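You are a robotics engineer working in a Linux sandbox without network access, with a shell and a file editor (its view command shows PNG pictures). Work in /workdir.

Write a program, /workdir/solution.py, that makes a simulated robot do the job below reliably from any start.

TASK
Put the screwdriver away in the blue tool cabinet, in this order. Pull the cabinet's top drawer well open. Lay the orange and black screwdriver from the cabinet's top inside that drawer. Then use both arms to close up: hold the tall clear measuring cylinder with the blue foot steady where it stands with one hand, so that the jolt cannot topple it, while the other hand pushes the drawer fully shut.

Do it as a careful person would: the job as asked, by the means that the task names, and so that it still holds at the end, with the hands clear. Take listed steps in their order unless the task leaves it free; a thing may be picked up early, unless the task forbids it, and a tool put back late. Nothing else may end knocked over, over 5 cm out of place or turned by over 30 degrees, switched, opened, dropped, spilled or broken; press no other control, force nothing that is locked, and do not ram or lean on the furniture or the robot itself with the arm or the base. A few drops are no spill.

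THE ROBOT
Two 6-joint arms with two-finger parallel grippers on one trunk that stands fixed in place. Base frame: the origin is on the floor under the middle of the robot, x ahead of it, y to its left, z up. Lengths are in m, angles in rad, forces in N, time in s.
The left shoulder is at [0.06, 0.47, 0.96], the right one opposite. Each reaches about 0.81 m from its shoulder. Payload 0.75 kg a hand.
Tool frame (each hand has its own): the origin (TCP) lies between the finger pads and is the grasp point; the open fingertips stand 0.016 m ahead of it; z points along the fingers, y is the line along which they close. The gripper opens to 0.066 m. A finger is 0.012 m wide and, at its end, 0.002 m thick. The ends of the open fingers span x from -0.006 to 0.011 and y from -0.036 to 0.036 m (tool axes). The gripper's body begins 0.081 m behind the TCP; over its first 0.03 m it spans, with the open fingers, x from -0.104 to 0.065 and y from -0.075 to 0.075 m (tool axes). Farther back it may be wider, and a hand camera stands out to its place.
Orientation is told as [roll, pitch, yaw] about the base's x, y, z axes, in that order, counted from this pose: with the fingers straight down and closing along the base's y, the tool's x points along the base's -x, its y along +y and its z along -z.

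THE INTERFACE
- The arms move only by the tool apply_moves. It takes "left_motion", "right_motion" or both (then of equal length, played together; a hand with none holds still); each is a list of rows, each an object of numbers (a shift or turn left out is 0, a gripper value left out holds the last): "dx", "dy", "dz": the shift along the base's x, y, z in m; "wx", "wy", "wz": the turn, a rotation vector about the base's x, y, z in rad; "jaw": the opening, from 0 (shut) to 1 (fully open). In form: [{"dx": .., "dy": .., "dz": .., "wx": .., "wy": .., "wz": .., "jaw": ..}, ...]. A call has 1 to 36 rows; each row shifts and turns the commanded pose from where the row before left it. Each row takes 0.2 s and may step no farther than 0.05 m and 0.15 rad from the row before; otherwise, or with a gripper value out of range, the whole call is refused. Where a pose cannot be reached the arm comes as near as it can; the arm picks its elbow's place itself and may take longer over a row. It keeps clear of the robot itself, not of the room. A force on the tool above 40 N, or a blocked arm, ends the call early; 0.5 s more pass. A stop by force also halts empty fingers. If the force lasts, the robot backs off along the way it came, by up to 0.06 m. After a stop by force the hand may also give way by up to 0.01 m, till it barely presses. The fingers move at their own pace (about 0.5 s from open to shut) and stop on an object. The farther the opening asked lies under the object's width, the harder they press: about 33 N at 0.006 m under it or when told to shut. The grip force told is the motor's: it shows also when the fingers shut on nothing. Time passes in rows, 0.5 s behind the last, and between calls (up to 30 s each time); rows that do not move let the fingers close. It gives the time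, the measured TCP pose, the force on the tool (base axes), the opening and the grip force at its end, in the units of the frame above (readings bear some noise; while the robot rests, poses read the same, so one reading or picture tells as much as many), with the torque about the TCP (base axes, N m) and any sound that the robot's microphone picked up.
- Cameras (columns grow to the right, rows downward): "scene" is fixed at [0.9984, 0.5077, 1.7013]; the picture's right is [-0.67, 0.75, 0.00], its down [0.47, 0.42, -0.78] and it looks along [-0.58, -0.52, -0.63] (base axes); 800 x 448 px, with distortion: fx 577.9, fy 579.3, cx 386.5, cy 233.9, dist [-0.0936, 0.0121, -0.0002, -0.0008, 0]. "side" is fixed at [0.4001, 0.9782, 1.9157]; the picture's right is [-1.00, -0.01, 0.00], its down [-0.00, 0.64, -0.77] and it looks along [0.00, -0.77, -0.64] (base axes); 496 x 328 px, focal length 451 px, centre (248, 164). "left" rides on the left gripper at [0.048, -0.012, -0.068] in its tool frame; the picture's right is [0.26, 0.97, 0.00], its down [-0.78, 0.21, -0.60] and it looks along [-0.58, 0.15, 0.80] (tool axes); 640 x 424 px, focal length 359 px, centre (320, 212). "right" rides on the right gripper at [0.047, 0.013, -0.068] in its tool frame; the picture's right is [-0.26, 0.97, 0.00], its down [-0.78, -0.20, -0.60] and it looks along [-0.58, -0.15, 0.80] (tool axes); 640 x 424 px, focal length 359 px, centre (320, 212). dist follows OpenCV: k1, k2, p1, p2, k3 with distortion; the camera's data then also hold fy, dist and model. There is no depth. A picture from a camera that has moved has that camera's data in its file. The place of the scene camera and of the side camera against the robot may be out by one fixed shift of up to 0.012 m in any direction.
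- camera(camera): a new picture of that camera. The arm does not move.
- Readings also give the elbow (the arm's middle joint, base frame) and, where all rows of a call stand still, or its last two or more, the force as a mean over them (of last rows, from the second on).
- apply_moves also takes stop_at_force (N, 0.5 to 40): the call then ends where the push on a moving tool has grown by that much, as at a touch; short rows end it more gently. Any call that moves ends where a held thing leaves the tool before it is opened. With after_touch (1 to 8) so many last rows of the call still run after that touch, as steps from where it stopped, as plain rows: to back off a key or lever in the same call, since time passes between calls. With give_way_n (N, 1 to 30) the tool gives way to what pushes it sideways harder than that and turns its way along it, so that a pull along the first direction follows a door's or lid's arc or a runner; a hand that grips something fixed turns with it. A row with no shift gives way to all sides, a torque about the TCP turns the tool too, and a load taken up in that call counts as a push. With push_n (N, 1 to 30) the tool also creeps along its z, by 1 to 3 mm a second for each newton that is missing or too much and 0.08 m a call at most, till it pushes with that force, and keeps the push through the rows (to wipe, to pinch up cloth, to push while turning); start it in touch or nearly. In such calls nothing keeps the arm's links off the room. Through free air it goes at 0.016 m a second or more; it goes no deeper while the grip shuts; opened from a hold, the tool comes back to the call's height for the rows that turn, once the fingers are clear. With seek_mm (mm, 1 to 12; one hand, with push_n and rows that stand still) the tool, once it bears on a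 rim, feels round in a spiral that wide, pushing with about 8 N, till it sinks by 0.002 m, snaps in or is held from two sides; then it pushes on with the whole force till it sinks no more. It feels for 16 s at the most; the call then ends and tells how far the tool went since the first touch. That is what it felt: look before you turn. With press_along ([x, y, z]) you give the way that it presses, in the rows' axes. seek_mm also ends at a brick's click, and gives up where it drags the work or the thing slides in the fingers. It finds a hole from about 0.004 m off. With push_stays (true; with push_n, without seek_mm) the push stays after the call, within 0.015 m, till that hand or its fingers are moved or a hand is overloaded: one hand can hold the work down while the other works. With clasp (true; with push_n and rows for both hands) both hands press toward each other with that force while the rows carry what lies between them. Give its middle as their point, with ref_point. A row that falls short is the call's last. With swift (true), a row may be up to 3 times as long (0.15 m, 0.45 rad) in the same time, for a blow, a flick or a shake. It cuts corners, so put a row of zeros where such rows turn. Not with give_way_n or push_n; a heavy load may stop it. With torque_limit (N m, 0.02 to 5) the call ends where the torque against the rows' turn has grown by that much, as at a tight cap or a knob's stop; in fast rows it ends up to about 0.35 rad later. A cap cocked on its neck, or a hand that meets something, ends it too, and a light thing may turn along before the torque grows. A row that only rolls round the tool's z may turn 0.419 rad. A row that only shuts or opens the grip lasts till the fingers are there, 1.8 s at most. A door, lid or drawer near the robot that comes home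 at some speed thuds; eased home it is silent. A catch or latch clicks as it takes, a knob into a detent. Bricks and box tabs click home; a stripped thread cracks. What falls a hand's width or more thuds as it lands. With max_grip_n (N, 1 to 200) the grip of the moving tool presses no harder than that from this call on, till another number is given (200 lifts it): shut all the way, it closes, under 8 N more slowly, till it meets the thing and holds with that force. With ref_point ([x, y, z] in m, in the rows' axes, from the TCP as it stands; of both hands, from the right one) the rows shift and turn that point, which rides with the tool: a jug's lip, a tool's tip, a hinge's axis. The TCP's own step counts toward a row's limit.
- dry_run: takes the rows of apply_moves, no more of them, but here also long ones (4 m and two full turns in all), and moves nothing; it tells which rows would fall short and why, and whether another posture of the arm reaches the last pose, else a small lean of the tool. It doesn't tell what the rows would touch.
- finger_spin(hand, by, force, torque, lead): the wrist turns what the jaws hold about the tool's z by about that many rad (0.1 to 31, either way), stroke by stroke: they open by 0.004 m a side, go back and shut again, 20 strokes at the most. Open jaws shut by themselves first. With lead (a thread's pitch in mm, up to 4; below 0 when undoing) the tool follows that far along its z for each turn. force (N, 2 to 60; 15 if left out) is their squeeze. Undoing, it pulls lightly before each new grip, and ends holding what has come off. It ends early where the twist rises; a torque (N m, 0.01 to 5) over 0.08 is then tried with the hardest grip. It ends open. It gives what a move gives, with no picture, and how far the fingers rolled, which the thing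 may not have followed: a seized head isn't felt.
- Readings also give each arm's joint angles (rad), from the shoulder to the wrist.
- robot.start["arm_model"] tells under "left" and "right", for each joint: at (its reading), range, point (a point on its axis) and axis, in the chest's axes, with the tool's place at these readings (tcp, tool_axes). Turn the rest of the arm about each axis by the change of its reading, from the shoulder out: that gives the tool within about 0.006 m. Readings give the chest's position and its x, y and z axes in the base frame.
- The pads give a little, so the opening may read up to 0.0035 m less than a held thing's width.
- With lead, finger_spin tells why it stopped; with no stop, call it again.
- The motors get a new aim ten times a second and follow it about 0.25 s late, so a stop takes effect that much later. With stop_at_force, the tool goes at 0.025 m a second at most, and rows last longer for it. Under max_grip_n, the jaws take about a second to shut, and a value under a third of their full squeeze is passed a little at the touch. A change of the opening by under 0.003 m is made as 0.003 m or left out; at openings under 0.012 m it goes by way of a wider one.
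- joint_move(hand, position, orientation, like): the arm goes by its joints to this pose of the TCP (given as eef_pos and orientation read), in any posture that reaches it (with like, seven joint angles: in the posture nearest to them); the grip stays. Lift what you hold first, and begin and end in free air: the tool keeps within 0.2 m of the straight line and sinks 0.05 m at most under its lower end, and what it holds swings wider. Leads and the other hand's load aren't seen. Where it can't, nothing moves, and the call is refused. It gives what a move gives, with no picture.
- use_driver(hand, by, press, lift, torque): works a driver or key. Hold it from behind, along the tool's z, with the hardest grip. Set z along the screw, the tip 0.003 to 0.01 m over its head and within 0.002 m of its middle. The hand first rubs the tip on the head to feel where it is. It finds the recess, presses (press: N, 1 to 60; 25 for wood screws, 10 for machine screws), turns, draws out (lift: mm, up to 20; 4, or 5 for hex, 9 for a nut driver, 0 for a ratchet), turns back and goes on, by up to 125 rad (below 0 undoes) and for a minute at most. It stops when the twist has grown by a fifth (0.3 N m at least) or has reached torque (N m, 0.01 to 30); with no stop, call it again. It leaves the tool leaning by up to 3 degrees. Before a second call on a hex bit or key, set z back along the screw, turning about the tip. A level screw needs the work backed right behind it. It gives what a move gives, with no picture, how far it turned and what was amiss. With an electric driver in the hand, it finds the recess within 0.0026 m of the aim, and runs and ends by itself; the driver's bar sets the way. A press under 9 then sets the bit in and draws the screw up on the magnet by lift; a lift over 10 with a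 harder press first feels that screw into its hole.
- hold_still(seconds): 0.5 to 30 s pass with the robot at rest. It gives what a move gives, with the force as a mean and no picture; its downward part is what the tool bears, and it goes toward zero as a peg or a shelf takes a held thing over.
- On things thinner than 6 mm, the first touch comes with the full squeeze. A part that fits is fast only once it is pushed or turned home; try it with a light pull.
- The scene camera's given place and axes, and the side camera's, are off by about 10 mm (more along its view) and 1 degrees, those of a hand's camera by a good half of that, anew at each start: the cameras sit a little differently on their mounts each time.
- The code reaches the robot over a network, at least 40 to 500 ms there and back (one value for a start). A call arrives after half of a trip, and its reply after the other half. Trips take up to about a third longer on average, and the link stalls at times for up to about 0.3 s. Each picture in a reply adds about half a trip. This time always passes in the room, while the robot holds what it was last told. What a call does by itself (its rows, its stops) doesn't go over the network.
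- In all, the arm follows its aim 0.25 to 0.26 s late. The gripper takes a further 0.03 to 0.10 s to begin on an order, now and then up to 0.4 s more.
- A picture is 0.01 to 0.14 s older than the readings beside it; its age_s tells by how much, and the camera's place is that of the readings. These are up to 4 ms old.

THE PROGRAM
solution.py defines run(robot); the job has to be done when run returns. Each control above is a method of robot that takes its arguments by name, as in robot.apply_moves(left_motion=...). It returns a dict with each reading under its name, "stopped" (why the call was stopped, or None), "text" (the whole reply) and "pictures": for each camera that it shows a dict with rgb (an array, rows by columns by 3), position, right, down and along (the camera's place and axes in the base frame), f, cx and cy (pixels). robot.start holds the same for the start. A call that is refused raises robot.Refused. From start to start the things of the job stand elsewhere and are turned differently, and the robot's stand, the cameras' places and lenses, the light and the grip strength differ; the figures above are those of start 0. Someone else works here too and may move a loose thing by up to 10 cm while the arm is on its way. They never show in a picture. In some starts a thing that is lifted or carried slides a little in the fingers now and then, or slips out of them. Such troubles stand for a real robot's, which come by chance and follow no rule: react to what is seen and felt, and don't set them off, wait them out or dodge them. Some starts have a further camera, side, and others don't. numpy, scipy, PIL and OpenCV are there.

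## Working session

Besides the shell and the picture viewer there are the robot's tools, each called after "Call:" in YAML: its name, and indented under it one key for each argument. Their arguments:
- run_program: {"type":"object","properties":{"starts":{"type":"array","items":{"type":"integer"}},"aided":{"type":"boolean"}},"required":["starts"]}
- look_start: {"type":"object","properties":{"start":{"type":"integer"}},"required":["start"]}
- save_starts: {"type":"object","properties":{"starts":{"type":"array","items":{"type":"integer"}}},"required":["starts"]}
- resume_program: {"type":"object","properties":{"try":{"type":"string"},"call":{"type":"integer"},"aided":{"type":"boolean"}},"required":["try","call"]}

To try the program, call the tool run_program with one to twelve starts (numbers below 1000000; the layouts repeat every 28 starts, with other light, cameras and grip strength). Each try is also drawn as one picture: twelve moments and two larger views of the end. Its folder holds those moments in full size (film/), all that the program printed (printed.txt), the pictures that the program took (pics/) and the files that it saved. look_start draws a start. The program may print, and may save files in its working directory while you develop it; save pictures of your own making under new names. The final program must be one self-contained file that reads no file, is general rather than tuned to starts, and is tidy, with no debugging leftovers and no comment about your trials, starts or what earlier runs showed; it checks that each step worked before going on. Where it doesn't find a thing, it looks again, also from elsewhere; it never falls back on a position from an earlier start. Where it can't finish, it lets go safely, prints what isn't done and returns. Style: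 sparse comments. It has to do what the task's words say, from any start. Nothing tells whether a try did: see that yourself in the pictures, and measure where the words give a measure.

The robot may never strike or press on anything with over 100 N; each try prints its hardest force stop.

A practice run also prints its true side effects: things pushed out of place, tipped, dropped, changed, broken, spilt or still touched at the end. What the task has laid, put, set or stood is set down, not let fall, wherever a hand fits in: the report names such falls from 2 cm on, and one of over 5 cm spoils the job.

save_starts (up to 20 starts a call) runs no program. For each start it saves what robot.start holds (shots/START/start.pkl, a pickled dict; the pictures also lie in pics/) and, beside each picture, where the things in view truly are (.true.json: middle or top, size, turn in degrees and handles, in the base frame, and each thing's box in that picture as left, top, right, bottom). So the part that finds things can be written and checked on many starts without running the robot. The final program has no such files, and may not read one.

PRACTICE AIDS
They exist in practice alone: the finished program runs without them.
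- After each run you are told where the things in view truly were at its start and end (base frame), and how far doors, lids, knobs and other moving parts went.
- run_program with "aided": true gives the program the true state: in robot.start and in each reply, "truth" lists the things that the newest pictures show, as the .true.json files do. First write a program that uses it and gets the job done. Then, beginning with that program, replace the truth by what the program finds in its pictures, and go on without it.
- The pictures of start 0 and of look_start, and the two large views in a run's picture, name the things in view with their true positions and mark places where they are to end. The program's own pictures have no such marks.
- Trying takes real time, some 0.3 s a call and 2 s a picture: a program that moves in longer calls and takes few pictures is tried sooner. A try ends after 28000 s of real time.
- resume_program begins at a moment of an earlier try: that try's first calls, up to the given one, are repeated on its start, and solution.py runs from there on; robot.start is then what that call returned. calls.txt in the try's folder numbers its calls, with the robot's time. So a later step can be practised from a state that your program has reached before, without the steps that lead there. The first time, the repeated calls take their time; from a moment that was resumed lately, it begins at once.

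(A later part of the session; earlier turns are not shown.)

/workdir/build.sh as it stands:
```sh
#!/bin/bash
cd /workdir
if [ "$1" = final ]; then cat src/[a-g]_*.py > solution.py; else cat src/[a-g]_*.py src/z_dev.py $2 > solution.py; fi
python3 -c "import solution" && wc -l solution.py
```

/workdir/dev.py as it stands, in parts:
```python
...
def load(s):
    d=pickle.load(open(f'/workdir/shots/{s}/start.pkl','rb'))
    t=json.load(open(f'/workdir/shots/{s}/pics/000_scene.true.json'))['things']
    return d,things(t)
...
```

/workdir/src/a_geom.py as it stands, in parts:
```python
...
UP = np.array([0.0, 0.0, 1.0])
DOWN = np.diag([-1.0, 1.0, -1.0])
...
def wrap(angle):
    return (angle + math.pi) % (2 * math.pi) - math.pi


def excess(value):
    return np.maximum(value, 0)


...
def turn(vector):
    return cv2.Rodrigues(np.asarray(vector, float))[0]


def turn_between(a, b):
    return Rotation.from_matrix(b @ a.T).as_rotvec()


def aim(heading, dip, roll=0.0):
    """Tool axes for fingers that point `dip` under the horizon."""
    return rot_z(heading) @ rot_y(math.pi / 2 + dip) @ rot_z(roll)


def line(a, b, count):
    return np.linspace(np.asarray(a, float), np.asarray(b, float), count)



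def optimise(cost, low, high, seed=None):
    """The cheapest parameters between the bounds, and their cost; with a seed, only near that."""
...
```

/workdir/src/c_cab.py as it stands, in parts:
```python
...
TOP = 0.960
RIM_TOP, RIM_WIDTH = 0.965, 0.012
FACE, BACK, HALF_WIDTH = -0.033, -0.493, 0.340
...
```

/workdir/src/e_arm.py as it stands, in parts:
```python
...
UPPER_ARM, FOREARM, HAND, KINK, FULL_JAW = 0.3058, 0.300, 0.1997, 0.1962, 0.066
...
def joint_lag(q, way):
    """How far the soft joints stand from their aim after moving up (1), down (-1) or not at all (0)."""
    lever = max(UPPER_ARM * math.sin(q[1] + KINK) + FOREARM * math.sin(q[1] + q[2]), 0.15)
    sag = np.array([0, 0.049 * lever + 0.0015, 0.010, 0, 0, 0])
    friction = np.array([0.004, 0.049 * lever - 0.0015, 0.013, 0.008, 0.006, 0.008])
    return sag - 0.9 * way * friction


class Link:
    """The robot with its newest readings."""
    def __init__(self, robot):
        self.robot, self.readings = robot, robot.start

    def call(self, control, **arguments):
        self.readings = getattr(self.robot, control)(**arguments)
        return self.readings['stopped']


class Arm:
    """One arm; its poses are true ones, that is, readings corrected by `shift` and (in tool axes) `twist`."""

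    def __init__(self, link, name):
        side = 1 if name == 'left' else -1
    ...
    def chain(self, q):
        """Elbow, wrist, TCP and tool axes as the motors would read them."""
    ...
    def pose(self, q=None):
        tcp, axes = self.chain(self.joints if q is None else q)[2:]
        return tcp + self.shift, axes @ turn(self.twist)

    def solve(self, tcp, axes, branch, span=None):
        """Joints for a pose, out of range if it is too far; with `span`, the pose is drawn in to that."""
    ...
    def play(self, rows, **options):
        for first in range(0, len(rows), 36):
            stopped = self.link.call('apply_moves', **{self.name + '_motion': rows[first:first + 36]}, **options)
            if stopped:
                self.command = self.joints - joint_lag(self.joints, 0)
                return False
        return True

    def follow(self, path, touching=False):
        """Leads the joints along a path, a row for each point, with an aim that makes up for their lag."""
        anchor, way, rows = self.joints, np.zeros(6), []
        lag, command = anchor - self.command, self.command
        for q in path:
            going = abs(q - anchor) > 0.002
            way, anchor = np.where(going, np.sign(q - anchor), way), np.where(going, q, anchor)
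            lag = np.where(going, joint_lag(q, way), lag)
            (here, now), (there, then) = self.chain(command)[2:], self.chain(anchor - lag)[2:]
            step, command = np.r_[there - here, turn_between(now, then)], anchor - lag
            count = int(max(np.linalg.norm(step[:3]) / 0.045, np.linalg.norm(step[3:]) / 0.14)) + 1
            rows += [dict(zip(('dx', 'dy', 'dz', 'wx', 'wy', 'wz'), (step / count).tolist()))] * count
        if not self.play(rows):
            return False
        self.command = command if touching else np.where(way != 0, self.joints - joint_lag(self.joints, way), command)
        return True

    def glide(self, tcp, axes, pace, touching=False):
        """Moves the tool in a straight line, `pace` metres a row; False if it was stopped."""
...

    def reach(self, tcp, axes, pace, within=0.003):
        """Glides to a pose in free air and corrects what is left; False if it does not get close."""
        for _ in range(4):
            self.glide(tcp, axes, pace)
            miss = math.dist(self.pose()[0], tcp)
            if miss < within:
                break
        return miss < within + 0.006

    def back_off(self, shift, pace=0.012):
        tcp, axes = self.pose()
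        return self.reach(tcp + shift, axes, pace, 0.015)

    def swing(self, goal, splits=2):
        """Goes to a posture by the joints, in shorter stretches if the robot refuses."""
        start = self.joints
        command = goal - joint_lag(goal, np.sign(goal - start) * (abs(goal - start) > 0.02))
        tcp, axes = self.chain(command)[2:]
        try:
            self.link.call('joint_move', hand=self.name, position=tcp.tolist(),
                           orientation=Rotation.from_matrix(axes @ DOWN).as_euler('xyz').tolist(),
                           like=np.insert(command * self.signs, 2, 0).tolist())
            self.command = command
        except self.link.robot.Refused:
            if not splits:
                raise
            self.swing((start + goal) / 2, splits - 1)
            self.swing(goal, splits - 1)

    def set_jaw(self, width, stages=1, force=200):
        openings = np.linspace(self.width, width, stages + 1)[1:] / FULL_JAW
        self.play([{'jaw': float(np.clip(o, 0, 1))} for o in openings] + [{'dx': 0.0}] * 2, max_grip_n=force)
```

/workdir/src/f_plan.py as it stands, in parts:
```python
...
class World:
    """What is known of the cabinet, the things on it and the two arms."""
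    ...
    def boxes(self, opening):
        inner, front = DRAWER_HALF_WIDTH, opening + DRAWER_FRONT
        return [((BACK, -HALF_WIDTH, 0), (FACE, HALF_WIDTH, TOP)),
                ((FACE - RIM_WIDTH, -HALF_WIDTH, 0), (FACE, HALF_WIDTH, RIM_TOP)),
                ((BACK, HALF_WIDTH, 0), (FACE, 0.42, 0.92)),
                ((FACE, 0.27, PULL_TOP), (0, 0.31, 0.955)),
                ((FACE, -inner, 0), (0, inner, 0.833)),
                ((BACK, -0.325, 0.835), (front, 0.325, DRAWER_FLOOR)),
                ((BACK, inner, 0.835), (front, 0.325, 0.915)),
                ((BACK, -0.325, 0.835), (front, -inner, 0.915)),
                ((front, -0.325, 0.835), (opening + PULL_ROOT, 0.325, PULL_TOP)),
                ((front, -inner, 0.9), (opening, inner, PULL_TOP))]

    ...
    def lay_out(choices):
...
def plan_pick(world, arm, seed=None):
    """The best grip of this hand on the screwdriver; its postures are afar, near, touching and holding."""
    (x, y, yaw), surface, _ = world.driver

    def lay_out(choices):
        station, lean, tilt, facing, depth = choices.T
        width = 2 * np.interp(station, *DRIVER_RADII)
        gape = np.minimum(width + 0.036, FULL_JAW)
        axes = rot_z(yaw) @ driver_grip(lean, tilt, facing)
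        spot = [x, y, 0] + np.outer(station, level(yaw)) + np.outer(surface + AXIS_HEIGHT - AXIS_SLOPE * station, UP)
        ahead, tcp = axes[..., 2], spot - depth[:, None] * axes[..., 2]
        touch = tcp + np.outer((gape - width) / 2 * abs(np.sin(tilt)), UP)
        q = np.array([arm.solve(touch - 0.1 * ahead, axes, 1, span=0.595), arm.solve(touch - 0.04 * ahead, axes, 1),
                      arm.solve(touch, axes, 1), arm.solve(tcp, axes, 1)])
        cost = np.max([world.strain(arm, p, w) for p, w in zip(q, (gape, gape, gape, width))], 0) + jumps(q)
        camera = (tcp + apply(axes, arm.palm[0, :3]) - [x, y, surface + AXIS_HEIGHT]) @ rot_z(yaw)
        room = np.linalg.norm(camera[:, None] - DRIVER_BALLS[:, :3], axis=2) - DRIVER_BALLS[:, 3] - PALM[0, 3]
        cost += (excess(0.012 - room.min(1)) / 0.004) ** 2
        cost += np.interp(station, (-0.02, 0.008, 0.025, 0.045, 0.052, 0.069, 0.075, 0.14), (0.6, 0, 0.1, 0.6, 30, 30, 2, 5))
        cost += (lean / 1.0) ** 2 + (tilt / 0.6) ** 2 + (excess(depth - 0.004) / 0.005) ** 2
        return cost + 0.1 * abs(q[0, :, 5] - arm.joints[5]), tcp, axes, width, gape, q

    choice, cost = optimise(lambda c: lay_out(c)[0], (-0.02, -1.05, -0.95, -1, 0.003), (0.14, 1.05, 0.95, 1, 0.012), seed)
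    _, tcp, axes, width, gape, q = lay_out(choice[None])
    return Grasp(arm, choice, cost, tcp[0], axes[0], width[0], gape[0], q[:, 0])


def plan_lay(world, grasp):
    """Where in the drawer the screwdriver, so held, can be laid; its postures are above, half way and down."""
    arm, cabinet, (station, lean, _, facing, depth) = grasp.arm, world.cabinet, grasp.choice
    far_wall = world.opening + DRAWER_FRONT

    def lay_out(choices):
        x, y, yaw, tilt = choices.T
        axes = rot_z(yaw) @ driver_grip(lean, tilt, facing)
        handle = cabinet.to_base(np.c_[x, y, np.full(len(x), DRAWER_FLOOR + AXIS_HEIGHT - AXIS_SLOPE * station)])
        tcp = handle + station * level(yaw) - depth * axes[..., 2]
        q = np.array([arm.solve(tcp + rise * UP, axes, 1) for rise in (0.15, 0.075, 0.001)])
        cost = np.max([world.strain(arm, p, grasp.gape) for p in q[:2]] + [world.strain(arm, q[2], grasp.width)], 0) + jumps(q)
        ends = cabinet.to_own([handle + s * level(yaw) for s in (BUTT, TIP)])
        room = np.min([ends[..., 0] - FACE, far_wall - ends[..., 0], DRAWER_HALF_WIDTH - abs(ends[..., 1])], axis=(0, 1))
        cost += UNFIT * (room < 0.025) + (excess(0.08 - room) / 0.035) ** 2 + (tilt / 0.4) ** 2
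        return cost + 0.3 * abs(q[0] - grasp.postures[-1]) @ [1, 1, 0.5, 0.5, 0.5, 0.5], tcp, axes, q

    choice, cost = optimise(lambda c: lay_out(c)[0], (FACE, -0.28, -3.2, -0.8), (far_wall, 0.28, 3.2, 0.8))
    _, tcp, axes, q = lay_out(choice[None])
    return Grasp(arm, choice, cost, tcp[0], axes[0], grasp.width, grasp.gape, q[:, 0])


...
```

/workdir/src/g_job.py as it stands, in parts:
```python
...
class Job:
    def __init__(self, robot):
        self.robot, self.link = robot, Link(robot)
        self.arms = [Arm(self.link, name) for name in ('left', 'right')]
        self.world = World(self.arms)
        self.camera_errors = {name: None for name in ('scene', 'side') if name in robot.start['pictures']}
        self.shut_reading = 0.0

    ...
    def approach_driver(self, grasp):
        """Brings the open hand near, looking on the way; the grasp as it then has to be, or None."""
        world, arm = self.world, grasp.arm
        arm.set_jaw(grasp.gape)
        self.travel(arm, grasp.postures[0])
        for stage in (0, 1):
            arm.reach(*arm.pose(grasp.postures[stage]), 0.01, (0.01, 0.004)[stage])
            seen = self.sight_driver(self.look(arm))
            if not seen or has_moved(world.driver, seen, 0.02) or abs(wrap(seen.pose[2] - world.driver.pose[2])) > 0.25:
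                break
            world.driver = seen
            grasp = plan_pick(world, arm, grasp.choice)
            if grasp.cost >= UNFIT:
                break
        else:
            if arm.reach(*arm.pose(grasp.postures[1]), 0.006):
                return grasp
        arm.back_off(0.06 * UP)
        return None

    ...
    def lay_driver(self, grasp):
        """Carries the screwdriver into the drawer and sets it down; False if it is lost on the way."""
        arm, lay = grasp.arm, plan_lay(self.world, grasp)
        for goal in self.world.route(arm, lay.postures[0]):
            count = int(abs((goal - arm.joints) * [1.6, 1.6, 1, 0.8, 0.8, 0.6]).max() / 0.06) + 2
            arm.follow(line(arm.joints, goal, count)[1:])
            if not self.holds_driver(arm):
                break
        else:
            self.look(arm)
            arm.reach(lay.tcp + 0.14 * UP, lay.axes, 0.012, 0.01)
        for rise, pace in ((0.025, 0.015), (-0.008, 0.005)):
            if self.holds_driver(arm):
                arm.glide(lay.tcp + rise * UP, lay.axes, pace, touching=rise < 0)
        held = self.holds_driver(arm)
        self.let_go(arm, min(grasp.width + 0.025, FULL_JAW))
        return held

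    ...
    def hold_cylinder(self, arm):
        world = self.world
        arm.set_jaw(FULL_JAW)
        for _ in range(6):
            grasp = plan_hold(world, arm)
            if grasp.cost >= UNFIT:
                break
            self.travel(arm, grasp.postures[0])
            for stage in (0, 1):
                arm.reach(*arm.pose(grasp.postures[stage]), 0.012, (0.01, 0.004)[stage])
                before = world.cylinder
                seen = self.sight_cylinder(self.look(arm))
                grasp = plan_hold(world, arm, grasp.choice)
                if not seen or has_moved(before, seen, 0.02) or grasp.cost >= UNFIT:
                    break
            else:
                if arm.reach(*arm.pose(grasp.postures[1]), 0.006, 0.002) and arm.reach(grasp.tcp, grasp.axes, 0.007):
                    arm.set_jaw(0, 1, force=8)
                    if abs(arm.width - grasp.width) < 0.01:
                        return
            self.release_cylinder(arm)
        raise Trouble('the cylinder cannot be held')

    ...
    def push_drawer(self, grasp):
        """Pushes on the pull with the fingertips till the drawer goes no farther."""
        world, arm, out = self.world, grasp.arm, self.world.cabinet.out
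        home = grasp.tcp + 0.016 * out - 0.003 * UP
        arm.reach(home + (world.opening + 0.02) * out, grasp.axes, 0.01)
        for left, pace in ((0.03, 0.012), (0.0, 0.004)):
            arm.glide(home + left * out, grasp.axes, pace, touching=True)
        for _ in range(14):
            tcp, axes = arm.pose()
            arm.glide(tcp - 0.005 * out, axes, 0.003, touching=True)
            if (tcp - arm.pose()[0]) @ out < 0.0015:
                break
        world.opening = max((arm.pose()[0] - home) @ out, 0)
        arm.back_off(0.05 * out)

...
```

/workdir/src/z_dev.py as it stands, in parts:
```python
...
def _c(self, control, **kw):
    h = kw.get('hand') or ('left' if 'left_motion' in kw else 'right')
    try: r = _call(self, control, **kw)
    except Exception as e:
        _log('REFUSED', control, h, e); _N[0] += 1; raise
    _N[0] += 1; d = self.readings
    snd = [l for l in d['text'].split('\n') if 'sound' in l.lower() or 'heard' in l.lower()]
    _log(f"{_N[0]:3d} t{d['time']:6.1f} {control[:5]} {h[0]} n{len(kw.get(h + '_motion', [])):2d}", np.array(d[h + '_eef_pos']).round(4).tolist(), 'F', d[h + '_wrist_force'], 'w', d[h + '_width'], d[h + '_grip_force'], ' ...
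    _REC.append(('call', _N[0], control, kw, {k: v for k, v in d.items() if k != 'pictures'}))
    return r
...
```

View /workdir/runs/010_start0/film.png

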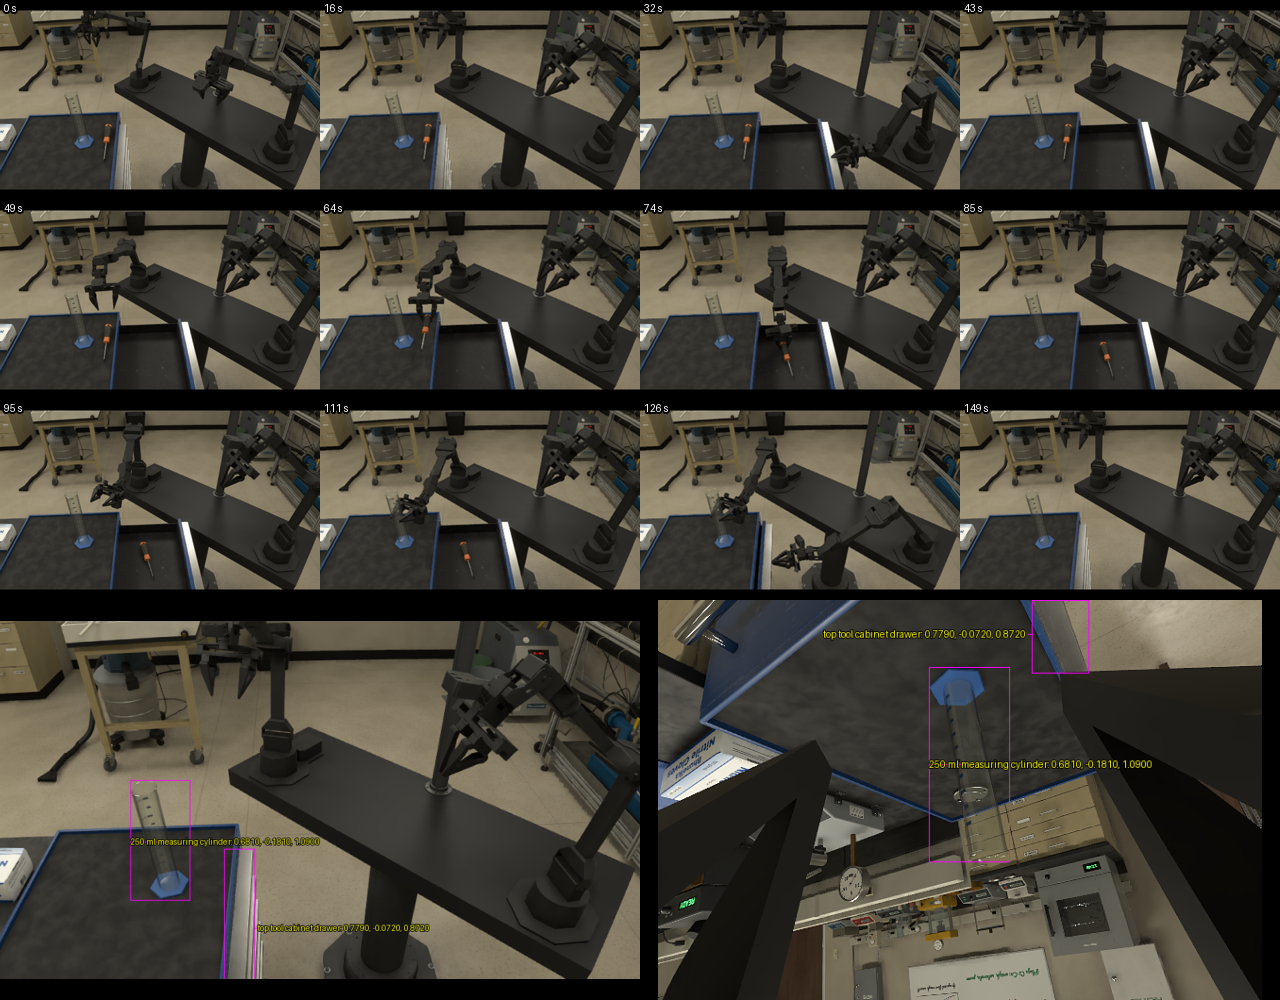

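```bash
cd /workdir; cat > lags.py <<'EOF'
import pickle,sys,glob
exec(''.join(open(f).read() for f in sorted(glob.glob('src/[a-f]_*.py'))))
import dev
np.set_printoptions(precision=3,suppress=True,linewidth=220)
class R: pass
r=R(); r.start=dev.load(0)[0]; arms={n:Arm(Link(r),n) for n in('left','right')}
def lags(d):
    rec,_=pickle.load(open(d+'/rec.pkl','rb')); cmd={}; last={}; out=[]
    for x in rec:
        if x[0]!='call': continue
        _,n,c,kw,rep=x; h=kw.get('hand') or('left' if 'left_motion' in kw else 'right'); a=arms[h]
        if c=='hold_still': continue
        q=np.delete(rep[h+'_joint angles'],2)*a.signs
        if c=='joint_move': cmd[h]=(np.array(kw['position']),Rotation.from_euler('xyz',kw['orientation']).as_matrix()@DOWN)
        elif h in cmd:
            p,Rm=cmd[h]
            for row in kw[h+'_motion']:
                p=p+[row.get(k,0) for k in('dx','dy','dz')]; Rm=turn([row.get(k,0) for k in('wx','wy','wz')])@Rm
            cmd[h]=(p,Rm)
        if rep['stopped']: cmd.pop(h,None)
        if h in cmd and h in last:
            qc=a.solve(*cmd[h],np.sign(q[4])); out.append((n,h,c,q,q-last[h],wrap(q-qc),rep))
        last[h]=q
    return out
if __name__=='__main__':
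  for n,h,c,q,dq,l,rep in lags(sys.argv[1]):
    print(f'{n:3d}',h[0],c[0],''.join('+' if x>.004 else '-' if x<-.004 else '0' for x in dq),(l*1000).round().astype(int),'model',(joint_lag(q,np.sign(dq)*(abs(dq)>.004)/.9)*1000).round().astype(int),q.round(2))
EOF
python3 lags.py runs/010_start0; python3 - <<'EOF'
import pickle
rec,_=pickle.load(open('/workdir/runs/010_start0/rec.pkl','rb'))
for x in rec:
    if x[0]=='call' and x[1] in(81,82): print(x[4]['text'][:420]); print([k for k in x[4] if not k.startswith(('left','right'))])
EOF
```

```text
  7 l j ---0-0 [ 3 30 12  2 12  2] model [ 4 25 23  0  6  0] [-0.64 -0.17  1.12  0.    1.56  0.  ]
  8 r j +--0-0 [-2 28 12 -2  8  0] model [-4 25 23  0  6  0] [ 0.46 -0.17  1.12 -0.    1.63  0.  ]
 11 l j -+++-+ [ 1  4 -1 -7  8  5] model [ 4  3 -3 -8  6 -8] [-0.71  0.75  1.54  0.1  -0.6   1.48]
 12 l a 0+-++- [ 0  6 20  1 -4  7] model [ 0  3 23 -8 -6  8] [-0.71  0.8   1.43  0.11 -0.54  1.46]
 13 l a -+-++- [ 3  5 21 10 -5 -3] model [ 4  3 23 -8 -6  8] [-0.72  0.94  1.14  0.13 -0.39  1.43]
 14 l a 0000++ [ 3  8 18 10 -1  1] model [ 0 28 10  0 -6 -8] [-0.72  0.94  1.14  0.13 -0.39  1.44]
 15 l a +-++-+ [-15  30  -9 -12  -8   5] model [-4 23 -3 -8  6 -8] [-0.62  0.31  2.54  0.15 -1.18  1.51]
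 16 l a +0+++0 [-3 28 -1 -3  3  5] model [-4 13 -3 -8 -6  0] [-0.61  0.31  2.55  0.16 -1.16  1.51]
 17 l a +-++-+ [-10  35  -9 -12   3   1] model [-4 18 -3 -8  6 -8] [-0.57  0.28  2.72  0.19 -1.29  1.53]
 18 l j --+-+- [ 2 23 -6  2  6  8] model [ 4 15 -3  8 -6  8] [-0.58 -0.1   2.81 -0.34 -1.    1.  ]
 19 l j +--++- [ -1  30  17 -74  -1  80] model [-4 26 23 -8 -6  8] [-0.57 -0.28  2.06 -0.04 -0.07  0.51]
 20 l j -+-++- [  3  -3  21   1 -10   4] model [ 4  3 23 -8 -6  8] [-0.69 -0.16  1.08  0.07  1.58 -0.06]
 25 r a 0--0-0 [ 0 19  3 -2  4 -2] model [ 0 24 23  0  6  0] [ 0.46 -0.18  1.11 -0.    1.62 -0.  ]
 26 r j ++-+-- [-2  0 22 -6  2  6] model [-4  3 23 -8  6  8] [ 0.49  0.57  0.71  0.14  1.52 -0.28]
 27 r a 0+-0+0 [-2  7  9 -4  0  5] model [ 0  3 23  0 -6  0] [ 0.49  0.58  0.7   0.14  1.53 -0.28]
 31 r a 0+++-- [ 0  8 -5 -4 11  2] model [ 0  3 -3 -8  6  8] [ 0.49  0.61  0.84  0.16  1.36 -0.31]
 35 r a +-+--+ [-4 54 -5  6 13 -6] model [-4 50 -3  8  6 -8] [ 0.53  0.57  0.93  0.05  1.28 -0.27]
 36 r a ++++-- [-4 -4 -7 -4 23 -1] model [-4  3 -3 -8  6  8] [ 0.54  0.62  0.94  0.06  1.21 -0.29]
 37 r a 0-+0-- [ -4  -8 -11   8  23 -18] model [ 0 51 -3  0  6  8] [ 0.54  0.61  0.95  0.06  1.19 -0.29]
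 38 r a ++0--+ [ 1 10 -9 -1 11  1] model [-4  3 10  8  6 -8] [ 0.54  0.63  0.95  0.05  1.18 -0.27]
 39 r a 0---++ [ 1 55 15 -4 -5 -2] model [ 0 51 23  8 -6 -8] [ 0.54  0.61  0.8   0.04  1.34 -0.26]
 40 r a ++-+++ [-4  9  8 -5  2  0] model [-4  3 23 -8 -6 -8] [ 0.8   0.65  0.76  0.08  1.36 -0.26]
 44 r a 00+--- [ -4  57 -10   3  15   2] model [ 0 27 -3  8  6  8] [ 0.8   0.65  0.82  0.07  1.32 -0.27]
 45 r a 0+++-- [-2  9 -3  1 12 -5] model [ 0  3 -3 -8  6  8] [ 0.8   0.68  1.14  0.1   0.96 -0.3 ]
 46 r a 0++--0 [ 3 -1 -7  1 13 -2] model [ 0  3 -3  8  6  0] [ 0.8   0.71  1.18  0.08  0.88 -0.3 ]
 47 r a 000000 [ 3 -1 -9  3 13 -3] model [ 0 27 10  0  0  0] [ 0.8   0.71  1.17  0.08  0.88 -0.3 ]
 48 r a 0---++ [ 3 51 17  0 -7 -1] model [ 0 51 23  8 -6 -8] [ 0.79  0.63  1.14  0.06  0.98 -0.27]
 49 r a 0---++ [ 1  4 17 -1 -6 -2] model [ 0 51 23  8 -6 -8] [ 0.79  0.61  0.86  0.05  1.28 -0.25]
 53 r j --+-++ [ 4 25  4  4 -7 -4] model [ 4 24 -3  8 -6 -8] [ 0.48 -0.2   1.18 -0.02  1.61  0.02]
 56 l a -+-0+0 [-2  4  7  3  2  3] model [ 4  3 23  0 -6  0] [-0.7  -0.15  1.06  0.07  1.6  -0.06]
 57 r a 000000 [ 2 23  5  7 -6 -4] model [ 0 14 10  0  0  0] [ 0.48 -0.2   1.18 -0.02  1.61  0.02]
 58 r j +++--- [-1  1  0  4 -1  2] model [-4  3 -3  8  6  8] [ 0.6   0.15  1.94 -2.52  0.61 -0.53]
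 59 r a 00++++ [ 3  2  4 -6 -4 -1] model [ 0 19 -3 -8 -6 -8] [ 0.6   0.16  1.95 -2.52  0.62 -0.52]
 63 r a -+---- [ -1  -1  18 -14   1  15] model [ 4  3 23  8  6  8] [ 0.54  0.34  1.66 -2.57  0.52 -0.54]
 67 r a 0+++0+ [-1  2  1 -1  0 -1] model [ 0  3 -3 -8  0 -8] [ 0.54  0.35  1.66 -2.56  0.52 -0.52]
 68 r a 0--++- [ 0 35 24 10 -7 -6] model [ 0 42 23 -8 -6  8] [ 0.54  0.34  1.66 -2.55  0.52 -0.52]
 69 r a 000-0+ [ 0 -4 23 -8  6  9] model [ 0 23 10  8  0 -8] [ 0.54  0.34  1.66 -2.59  0.52 -0.51]
 70 r a 0+0+0- [ 0 -1 23 -4  6 10] model [ 0  3 10 -8  0  8] [ 0.54  0.35  1.66 -2.56  0.52 -0.53]
 71 r a -+-+-- [  8   2  16  27   1 -24] model [ 4  3 23 -8  6  8] [ 0.51  0.55  1.32 -2.46  0.39 -0.66]
 72 r a -0+-++ [  3  46   1   3 -10   1] model [ 4 26 -3  8 -6 -8] [ 0.5   0.55  1.34 -2.53  0.39 -0.58]
 73 r a +0-++- [-3 49 19  1 -4  4] model [-4 26 23 -8 -6  8] [ 0.5   0.55  1.32 -2.48  0.4  -0.63]
 74 r a 0000+0 [-2 48 17 -2  3  6] model [ 0 26 10  0 -6  0] [ 0.5   0.55  1.32 -2.48  0.41 -0.63]
 75 l j ++++-+ [-3  0  1  3  8 -6] model [-4  3 -3 -8  6 -8] [-0.69 -0.12  1.47  0.26  0.61  0.64]
 76 l j ++++-+ [-5 -2 -5 -5 15  1] model [-4  3 -3 -8  6 -8] [-0.36  0.06  2.76  0.27 -1.29  1.4 ]
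 77 l j -+--0+ [ 9 -1 12  8 -3  1] model [ 4  3 23  8  0 -8] [-0.57  0.23  2.74  0.19 -1.29  1.52]
 78 l a -+--+- [10  1 13 11 -6  7] model [ 4  3 23  8 -6  8] [-0.59  0.26  2.68  0.18 -1.27  1.52]
 79 l a -0+-+- [ 4 -3 -4  3  4  3] model [ 4 11 -3  8 -6  8] [-0.6   0.26  2.7   0.17 -1.26  1.51]
 80 l a -+--+- [ 5 -2 27 -4 -1  9] model [ 4  3 23  8 -6  8] [-0.71  0.78  1.48  0.09 -0.56  1.47]
 86 r a 0--0-0 [ 0 41 13 -4 -3  6] model [ 0 48 23  0  6  0] [ 0.51  0.54  1.32 -2.49  0.4  -0.63]
 87 r a +-+-++ [-4 67  8  1  4  4] model [-4 40 -3  8 -6 -8] [ 0.56  0.3   1.77 -2.58  0.59 -0.5 ]
 88 r a 0--+-- [ -2  67  29 -15   9  20] model [ 0 40 23 -8  6  8] [ 0.56  0.27  1.75 -2.58  0.56 -0.51]
 89 l j +---+- [-5 27 14  3 -3  4] model [-4 25 23  8 -6  8] [-0.7  -0.15  1.07  0.06  1.59 -0.06]
 90 r j +--+++ [ -5  40  17  -3 -10  -6] model [-4 39 23 -8 -6 -8] [ 0.62  0.15  1.63 -1.86  0.89 -0.26]
 91 r j ---+++ [ 3 30 10 -1 -2 -2] model [ 4 27 23 -8 -6 -8] [ 0.48 -0.13  1.13 -0.16  1.62 -0.03]
 92 r j +--+++ [-2 30 12 -7 -4 -9] model [-4 25 23 -8 -6 -8] [ 0.49 -0.16  1.1  -0.02  1.67  0.01]
time: 128.8
left_eef_pos: [0.5888, -0.0069, 0.9115]
left_orientation: [1.44, -0.025, -2.342]
left_wrist_force: [-4.2, 5.3, 0.5]
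left_wrist_torque: [0.18, 0.15, -0.07]
left_width: 0.0102
left_grip_force: 0.6
left_joint angles: [0.719, 0.869, 0.0, 1.307, -0.119, -0.476, -1.449]
left_elbow: [0.261, 0.294, 1.108]
right_eef_pos: [0.683, -0.179, 1.1102]
right_orientation: [3.016, 1.531, 0.138]
right_wrist_force: [-2.6, -0.
['stopped', 'text', 'time', 'chest position', 'chest axes', 'heard', 'stops so far', 'stopped in row 9 (left hand)']
time: 130.0
left_eef_pos: [0.5893, -0.0072, 0.9107]
left_orientation: [1.44, -0.023, -2.335]
left_wrist_force: [-15.2, 10.5, 8.3]
left_wrist_torque: [-0.03, -0.03, -0.14]
left_width: 0.011
left_grip_force: 3.3
left_joint angles: [0.721, 0.871, 0.0, 1.304, -0.098, -0.475, -1.466]
left_elbow: [0.2609, 0.2929, 1.108]
right_eef_pos: [0.6831, -0.1791, 1.1102]
right_orientation: [3.016, 1.533, 0.138]
right_wrist_force: [-1
['stopped', 'text', 'time', 'chest position', 'chest axes', 'stops so far', 'stopped in row 2 (left hand)']
```

```bash
cd /workdir; python3 - <<'EOF'
def sub(f,a,b,n=1):
    s=open(f).read(); assert s.count(a)>=1,(f,a); open(f,'w').write(s.replace(a,b) if n==0 else s.replace(a,b,n))
f='src/e_arm.py'
sub(f,'''        self.robot, self.readings = robot, robot.start

    def call(self, control, **arguments):
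        self.readings = getattr(self.robot, control)(**arguments)
        return self.readings['stopped']
''','''        self.robot, self.readings = robot, robot.start
        self.arms = [Arm(self, name) for name in ('left', 'right')]

    def call(self, control, **arguments):
        """False if the call was stopped; that eases both arms' aim."""
        self.readings = getattr(self.robot, control)(**arguments)
        if self.readings['stopped']:
            for arm in self.arms:
                arm.command = arm.joints - joint_lag(arm.joints, 0)
        return not self.readings['stopped']
''')
sub(f,'''        for first in range(0, len(rows), 36):
            stopped = self.link.call('apply_moves', **{self.name + '_motion': rows[first:first + 36]}, **options)
            if stopped:
                self.command = self.joints - joint_lag(self.joints, 0)
                return False
        return True

    def follow(self, path, touching=False):
        """Leads the joints along a path, a row for each point, with an aim that makes up for their lag."""
        anchor, way, rows = self.joints, np.zeros(6), []
        lag, command = anchor - self.command, self.command
        for q in path:
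            going = abs(q - anchor) > 0.002
            way, anchor = np.where(going, np.sign(q - anchor), way), np.where(going, q, anchor)
            lag = np.where(going, joint_lag(q, way), lag)
            (here, now), (there, then) = self.chain(command)[2:], self.chain(anchor - lag)[2:]
            step, command = np.r_[there - here, turn_between(now, then)], anchor - lag
            count = int(max(np.linalg.norm(step[:3]) / 0.045, np.linalg.norm(step[3:]) / 0.14)) + 1
            rows += [dict(zip(('dx', 'dy', 'dz', 'wx', 'wy', 'wz'), (step / count).tolist()))] * count
        if not self.play(rows):
            return False
        self.command = command if touching else np.where(way != 0, self.joints - joint_lag(self.joints, way), command)
        return True
''','''        return all(self.link.call('apply_moves', **{self.name + '_motion': rows[first:first + 36]}, **options)
                   for first in range(0, len(rows), 36))

    def steer(self, commands, **options):
        """Takes the arm's aim through these joint values, a row or more for each."""
        rows = []
        for command in commands:
            (here, now), (there, then) = self.chain(self.command)[2:], self.chain(command)[2:]
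            step, self.command = np.r_[there - here, turn_between(now, then)], command
            count = int(max(np.linalg.norm(step[:3]) / 0.045, np.linalg.norm(step[3:]) / 0.14)) + 1
            rows += [dict(zip(('dx', 'dy', 'dz', 'wx', 'wy', 'wz'), (step / count).tolist()))] * count
        return self.play(rows, **options)

    def relax(self):
        """Puts the aim where the joints' friction bears no load, so that the arm does not creep."""
        self.steer([self.joints - joint_lag(self.joints, np.array([0, 0.2, 0, 0, 0, 0]))])

    def nudge(self, shift, count, **options):
        """Shifts the aim on in small rows, whatever the tool does."""
        tcp, axes = self.pose(self.command)
        return self.steer(self.solve(line(tcp, tcp + shift, count + 1)[1:], axes, np.sign(self.command[4])), **options)

    def follow(self, path, touching=False):
        """Leads the joints along a path, with an aim that makes up for their lag."""
        anchor, way, commands = self.joints, np.zeros(6), []
        lag = anchor - self.command
        for q in path:
            going = abs(q - anchor) > 0.002
            way, anchor = np.where(going, np.sign(q - anchor), way), np.where(going, q, anchor)
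            lag = np.where(going, joint_lag(q, way), lag)
            commands.append(anchor - lag)
        finished = self.steer(commands)
        if finished and not touching:
            self.command = np.where(way != 0, self.joints - joint_lag(self.joints, way), self.command)
        return finished
''')
sub(f,'''    def reach(self, tcp, axes, pace, within=0.003):
        """Glides to a pose in free air and corrects what is left; False if it does not get close."""
        for _ in range(4):
            self.glide(tcp, axes, pace)
            miss = math.dist(self.pose()[0], tcp)
            if miss < within:
                break
        return miss < within + 0.006
''','''    def reach(self, tcp, axes, pace, within=0.003, rise=0.004):
        """Glides to a pose in free air and corrects what is left, sideways and in height; False if not close."""
        target = np.array(tcp)
        for _ in range(4):
            self.glide(target, axes, pace)
            miss = self.pose()[0] - tcp
            if math.hypot(*miss[:2]) < within and abs(miss[2]) < rise:
                break
            target[2] = tcp[2] + miss[2] * (abs(miss[2]) < rise)
        return math.hypot(*miss[:2]) < within + 0.005 and abs(miss[2]) < rise + 0.005
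''')
sub(f,"return self.reach(tcp + shift, axes, pace, 0.015)","return self.reach(tcp + shift, axes, pace, 0.015, 0.02)")
sub(f,'''            self.link.call('joint_move', hand=self.name, position=tcp.tolist(),
                           orientation=Rotation.from_matrix(axes @ DOWN).as_euler('xyz').tolist(),
                           like=np.insert(command * self.signs, 2, 0).tolist())
            self.command = command
''','''            if self.link.call('joint_move', hand=self.name, position=tcp.tolist(),
                              orientation=Rotation.from_matrix(axes @ DOWN).as_euler('xyz').tolist(),
                              like=np.insert(command * self.signs, 2, 0).tolist()):
                self.command = command
''')
f='src/f_plan.py'
sub(f,"(FACE, HALF_WIDTH, RIM_TOP))","(FACE, HALF_WIDTH, TOP + 0.011))")
sub(f,"station, lean, tilt, facing, depth = choices.T","station, lean, tilt, facing, depth, play = choices.T")
sub(f,"gape = np.minimum(width + 0.036, FULL_JAW)","gape = np.minimum(width + play, FULL_JAW)")
sub(f,"+ (excess(depth - 0.004) / 0.005) ** 2","+ (excess(depth - 0.004) / 0.005) ** 2 + ((0.036 - play) / 0.015) ** 2")
sub(f,"    choice, cost = optimise(lambda c: lay_out(c)[0], (-0.02, -1.05, -0.95, -1, 0.003), (0.14, 1.05, 0.95, 1, 0.012), seed)","    bounds = (-0.02, -1.05, -0.95, -1, 0.003, 0.018), (0.14, 1.05, 0.95, 1, 0.012, 0.036)\n    choice, cost = optimise(lambda c: lay_out(c)[0], *bounds, seed)")
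sub(f,"(station, lean, _, facing, depth) = grasp.arm, world.cabinet, grasp.choice","(station, lean, _, facing, depth, _) = grasp.arm, world.cabinet, grasp.choice")
f='src/g_job.py'
sub(f,"        self.arms = [Arm(self.link, name) for name in ('left', 'right')]\n        self.world = World(self.arms)","        self.arms, self.world = self.link.arms, World(self.link.arms)")
sub(f,"            arm.reach(*arm.pose(grasp.postures[stage]), 0.01, (0.01, 0.004)[stage])","            arm.reach(*arm.pose(grasp.postures[stage]), 0.01, 0.008, 0.01)")
sub(f,"if arm.reach(*arm.pose(grasp.postures[1]), 0.006):","if arm.reach(*arm.pose(grasp.postures[1]), 0.006, 0.003, 0.006):")
sub(f,"arm.reach(lay.tcp + 0.14 * UP, lay.axes, 0.012, 0.01)","arm.reach(lay.tcp + 0.14 * UP, lay.axes, 0.012, 0.01, 0.015)")
sub(f,"arm.reach(*arm.pose(grasp.postures[stage]), 0.012, (0.01, 0.004)[stage])","arm.reach(*arm.pose(grasp.postures[stage]), 0.012, 0.008, 0.015)")
sub(f,'''                if arm.reach(*arm.pose(grasp.postures[1]), 0.006, 0.002) and arm.reach(grasp.tcp, grasp.axes, 0.007):
                    arm.set_jaw(0, 1, force=8)''','''                if all(arm.reach(*arm.pose(q), 0.007, 0.0025, 0.012) for q in grasp.postures[1:]):
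                    arm.relax()
                    arm.set_jaw(0, 1, force=8)''')
a=open(f).read(); i=a.index("        arm.reach(home + (world.opening + 0.02)"); j=a.index("        world.opening = max((arm.pose()[0] - home)")
a=a[:i]+'''        arm.reach(home + (world.opening + 0.02) * out, grasp.axes, 0.01, 0.006)
        if arm.glide(home + 0.014 * out, grasp.axes, 0.01, touching=True):
            for _ in range(20):
                before = arm.pose()[0]
                if not arm.nudge(-0.003 * out, 3) or (before - arm.pose()[0]) @ out < 0.001:
                    break
'''+a[j:]
open(f,'w').write(a)
f='src/z_dev.py'
sub(f,"""snd = [l for l in d['text'].split('\\n') if 'sound' in l.lower() or 'heard' in l.lower()]""","snd = ['HEARD', d['heard']] if 'heard' in d else []")
sub(f,"'STOP ' + str(r) if r else ''","'STOP ' + str(d['stopped'])[:110] if d['stopped'] else ''")
EOF
sed -i 's/link=Link(r); arms=\[Arm(link,n) for n in(.left.,.right.)\]/link=Link(r); arms=link.arms/' testplan.py; python3 testplan.py 0 3 25 | cut -c1-150; ./build.sh
```

```text
 0 pull 1.6 [ 0.04 -0.02  0.15] | r   1.2 s -0.003 a -23 b  -4 f 1 d  5.6 q3 0.82 gap 0.034 | lay 0.3 [ 0.07  0.18  1.08 -0.09] | hold 1.3 [-0.19  0. 
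 3 pull 1.4 [ 0.03 -0.    0.14] | r   2.3 s -0.019 a -37 b  14 f 0 d  4.1 q3 0.62 gap 0.127 | lay 0.2 [0.1  0.04 1.27 0.02] | hold 1.3 [-0.2   0.    0
25 pull 1.2 [0.07 0.   0.18] | r   1.1 s 0.007 a -16 b  -1 f 1 d  5.4 q3 0.85 gap 0.035 | lay 0.2 [ 0.06  0.18  1.01 -0.06] | hold 1.2 [-0.16  0.    0
1373 solution.py
```

Call:
run_program:
  starts: [2,9,10,14,16,26]

```text
start 2: the program ran to its end; ended at 166 s after 124 calls; force stops 1, the hardest at 40 N; side effects: none; picture: runs/011_start2/film.png
truly, at the start (base frame, m): top tool cabinet drawer middle [0.637, -0.001, 0.872], slid to 0.0 (shut 0.0, open 0.375); cross screwdriver middle [0.624, -0.068, 0.975], turned 139.0 degrees; 250 ml measuring cylinder middle [0.544, -0.318, 1.09], turned -119.0 degrees
truly, at the end (base frame, m): top tool cabinet drawer middle [0.637, -0.001, 0.872], slid to -0.0 (shut 0.0, open 0.375); cross screwdriver middle [0.52, -0.148, 0.86], turned 172.0 degrees; 250 ml measuring cylinder middle [0.543, -0.315, 1.09], turned -119.0 degrees
truly, parts that move: top tool cabinet drawer slides from 0 (shut) to 375 (open) mm: 0 at the start, 0 to 308.2 on the way, -0 at the end; second tool cabinet drawer slides from 0 (shut) to 375 (open) mm: 0 at the start, 0 to 0 on the way, 0 at the end; third tool cabinet drawer slides from 0 (shut) to 375 (open) mm: 0 at the start, 0 to 0 on the way, 0 at the end; fourth tool cabinet drawer slides from 0 (shut) to 375 (open) mm: 0 at the start, 0 to 0 on the way, 0 at the end
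Done: the screwdriver lies in the shut top drawer.

start 9: the program ran to its end; ended at 136 s after 96 calls; force stops 0; side effects: none; picture: runs/011_start9/film.png
truly, at the start (base frame, m): top tool cabinet drawer middle [0.708, -0.001, 0.872], slid to 0.0 (shut 0.0, open 0.375); cross screwdriver middle [0.612, 0.03, 0.975], turned -140.0 degrees; 250 ml measuring cylinder middle [0.59, -0.146, 1.09], turned 133.0 degrees
truly, at the end (base frame, m): top tool cabinet drawer middle [0.708, -0.001, 0.872], slid to -0.0 (shut 0.0, open 0.375); cross screwdriver middle [0.694, -0.06, 0.865], turned -134.0 degrees; 250 ml measuring cylinder middle [0.591, -0.147, 1.09], turned 133.0 degrees
truly, parts that move: top tool cabinet drawer slides from 0 (shut) to 375 (open) mm: 0 at the start, 0 to 305.1 on the way, -0 at the end; second tool cabinet drawer slides from 0 (shut) to 375 (open) mm: 0 at the start, 0 to 0 on the way, 0 at the end; third tool cabinet drawer slides from 0 (shut) to 375 (open) mm: 0 at the start, 0 to 0 on the way, 0 at the end; fourth tool cabinet drawer slides from 0 (shut) to 375 (open) mm: 0 at the start, 0 to 0 on the way, 0 at the end
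Done: the screwdriver lies in the shut top drawer.

start 10: the program ran to its end; ended at 157 s after 96 calls; force stops 1, the hardest at 40 N; side effects: none; picture: runs/011_start10/film.png
truly, at the start (base frame, m): top tool cabinet drawer middle [0.708, -0.142, 0.872], slid to 0.0 (shut 0.0, open 0.375); cross screwdriver middle [0.699, -0.146, 0.975], turned 89.0 degrees; 250 ml measuring cylinder middle [0.545, -0.339, 1.09], turned 4.0 degrees
truly, at the end (base frame, m): top tool cabinet drawer middle [0.708, -0.142, 0.872], slid to -0.0 (shut 0.0, open 0.375); cross screwdriver middle [0.633, -0.256, 0.867], turned 85.0 degrees; 250 ml measuring cylinder middle [0.544, -0.34, 1.09], turned 4.0 degrees
truly, parts that move: top tool cabinet drawer slides from 0 (shut) to 375 (open) mm: 0 at the start, 0 to 306.1 on the way, -0 at the end; second tool cabinet drawer slides from 0 (shut) to 375 (open) mm: 0 at the start, 0 to 0 on the way, 0 at the end; third tool cabinet drawer slides from 0 (shut) to 375 (open) mm: 0 at the start, 0 to 0 on the way, 0 at the end; fourth tool cabinet drawer slides from 0 (shut) to 375 (open) mm: 0 at the start, 0 to 0 on the way, 0 at the end
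Done: the screwdriver lies in the shut top drawer.

start 14: the program ran to its end; ended at 188 s after 156 calls; force stops 2, the hardest at 40 N; side effects: none; picture: runs/011_start14/film.png
truly, at the start (base frame, m): top tool cabinet drawer middle [0.708, -0.072, 0.872], slid to 0.0 (shut 0.0, open 0.375); cross screwdriver middle [0.749, -0.207, 0.975], turned 153.0 degrees; 250 ml measuring cylinder middle [0.677, -0.385, 1.09], turned -17.0 degrees
truly, at the end (base frame, m): top tool cabinet drawer middle [0.708, -0.072, 0.872], slid to -0.0 (shut 0.0, open 0.375); cross screwdriver middle [0.701, -0.146, 0.867], turned -156.0 degrees; 250 ml measuring cylinder middle [0.675, -0.381, 1.09], turned -16.0 degrees
truly, parts that move: top tool cabinet drawer slides from 0 (shut) to 375 (open) mm: 0 at the start, 0 to 307.4 on the way, -0 at the end; second tool cabinet drawer slides from 0 (shut) to 375 (open) mm: 0 at the start, 0 to 0 on the way, 0 at the end; third tool cabinet drawer slides from 0 (shut) to 375 (open) mm: 0 at the start, 0 to 0 on the way, 0 at the end; fourth tool cabinet drawer slides from 0 (shut) to 375 (open) mm: 0 at the start, 0 to 0 on the way, 0 at the end
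Done: the screwdriver lies in the shut top drawer.

start 16: the program ran to its end; ended at 170 s after 95 calls; force stops 0; side effects: none; picture: runs/011_start16/film.png
truly, at the start (base frame, m): top tool cabinet drawer middle [0.637, 0.07, 0.872], slid to 0.0 (shut 0.0, open 0.375); cross screwdriver middle [0.61, 0.107, 0.975], turned -91.0 degrees; 250 ml measuring cylinder middle [0.572, -0.218, 1.09], turned -112.0 degrees
truly, at the end (base frame, m): top tool cabinet drawer middle [0.637, 0.07, 0.872], slid to -0.0 (shut 0.0, open 0.375); cross screwdriver middle [0.643, -0.058, 0.867], turned -133.0 degrees; 250 ml measuring cylinder middle [0.571, -0.217, 1.09], turned -112.0 degrees
truly, parts that move: top tool cabinet drawer slides from 0 (shut) to 375 (open) mm: 0 at the start, 0 to 310.1 on the way, -0 at the end; second tool cabinet drawer slides from 0 (shut) to 375 (open) mm: 0 at the start, 0 to 0 on the way, 0 at the end; third tool cabinet drawer slides from 0 (shut) to 375 (open) mm: 0 at the start, 0 to 0 on the way, 0 at the end; fourth tool cabinet drawer slides from 0 (shut) to 375 (open) mm: 0 at the start, 0 to 0 on the way, 0 at the end
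Done: the screwdriver lies in the shut top drawer.

start 26: the program ran to its end; ended at 135 s after 95 calls; force stops 0; side effects: none; picture: runs/011_start26/film.png
truly, at the start (base frame, m): top tool cabinet drawer middle [0.743, -0.036, 0.872], slid to 0.0 (shut 0.0, open 0.375); cross screwdriver middle [0.651, -0.092, 0.975], turned 116.0 degrees; 250 ml measuring cylinder middle [0.662, -0.277, 1.09], turned -121.0 degrees
truly, at the end (base frame, m): top tool cabinet drawer middle [0.743, -0.036, 0.872], slid to -0.0 (shut 0.0, open 0.375); cross screwdriver middle [0.589, -0.22, 0.867], turned 135.0 degrees; 250 ml measuring cylinder middle [0.661, -0.277, 1.09], turned -121.0 degrees
truly, parts that move: top tool cabinet drawer slides from 0 (shut) to 375 (open) mm: 0 at the start, 0 to 307.4 on the way, -0 at the end; second tool cabinet drawer slides from 0 (shut) to 375 (open) mm: 0 at the start, 0 to 0 on the way, 0 at the end; third tool cabinet drawer slides from 0 (shut) to 375 (open) mm: 0 at the start, 0 to 0 on the way, 0 at the end; fourth tool cabinet drawer slides from 0 (shut) to 375 (open) mm: 0 at the start, 0 to 0 on the way, 0 at the end
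Done: the screwdriver lies in the shut top drawer.
```

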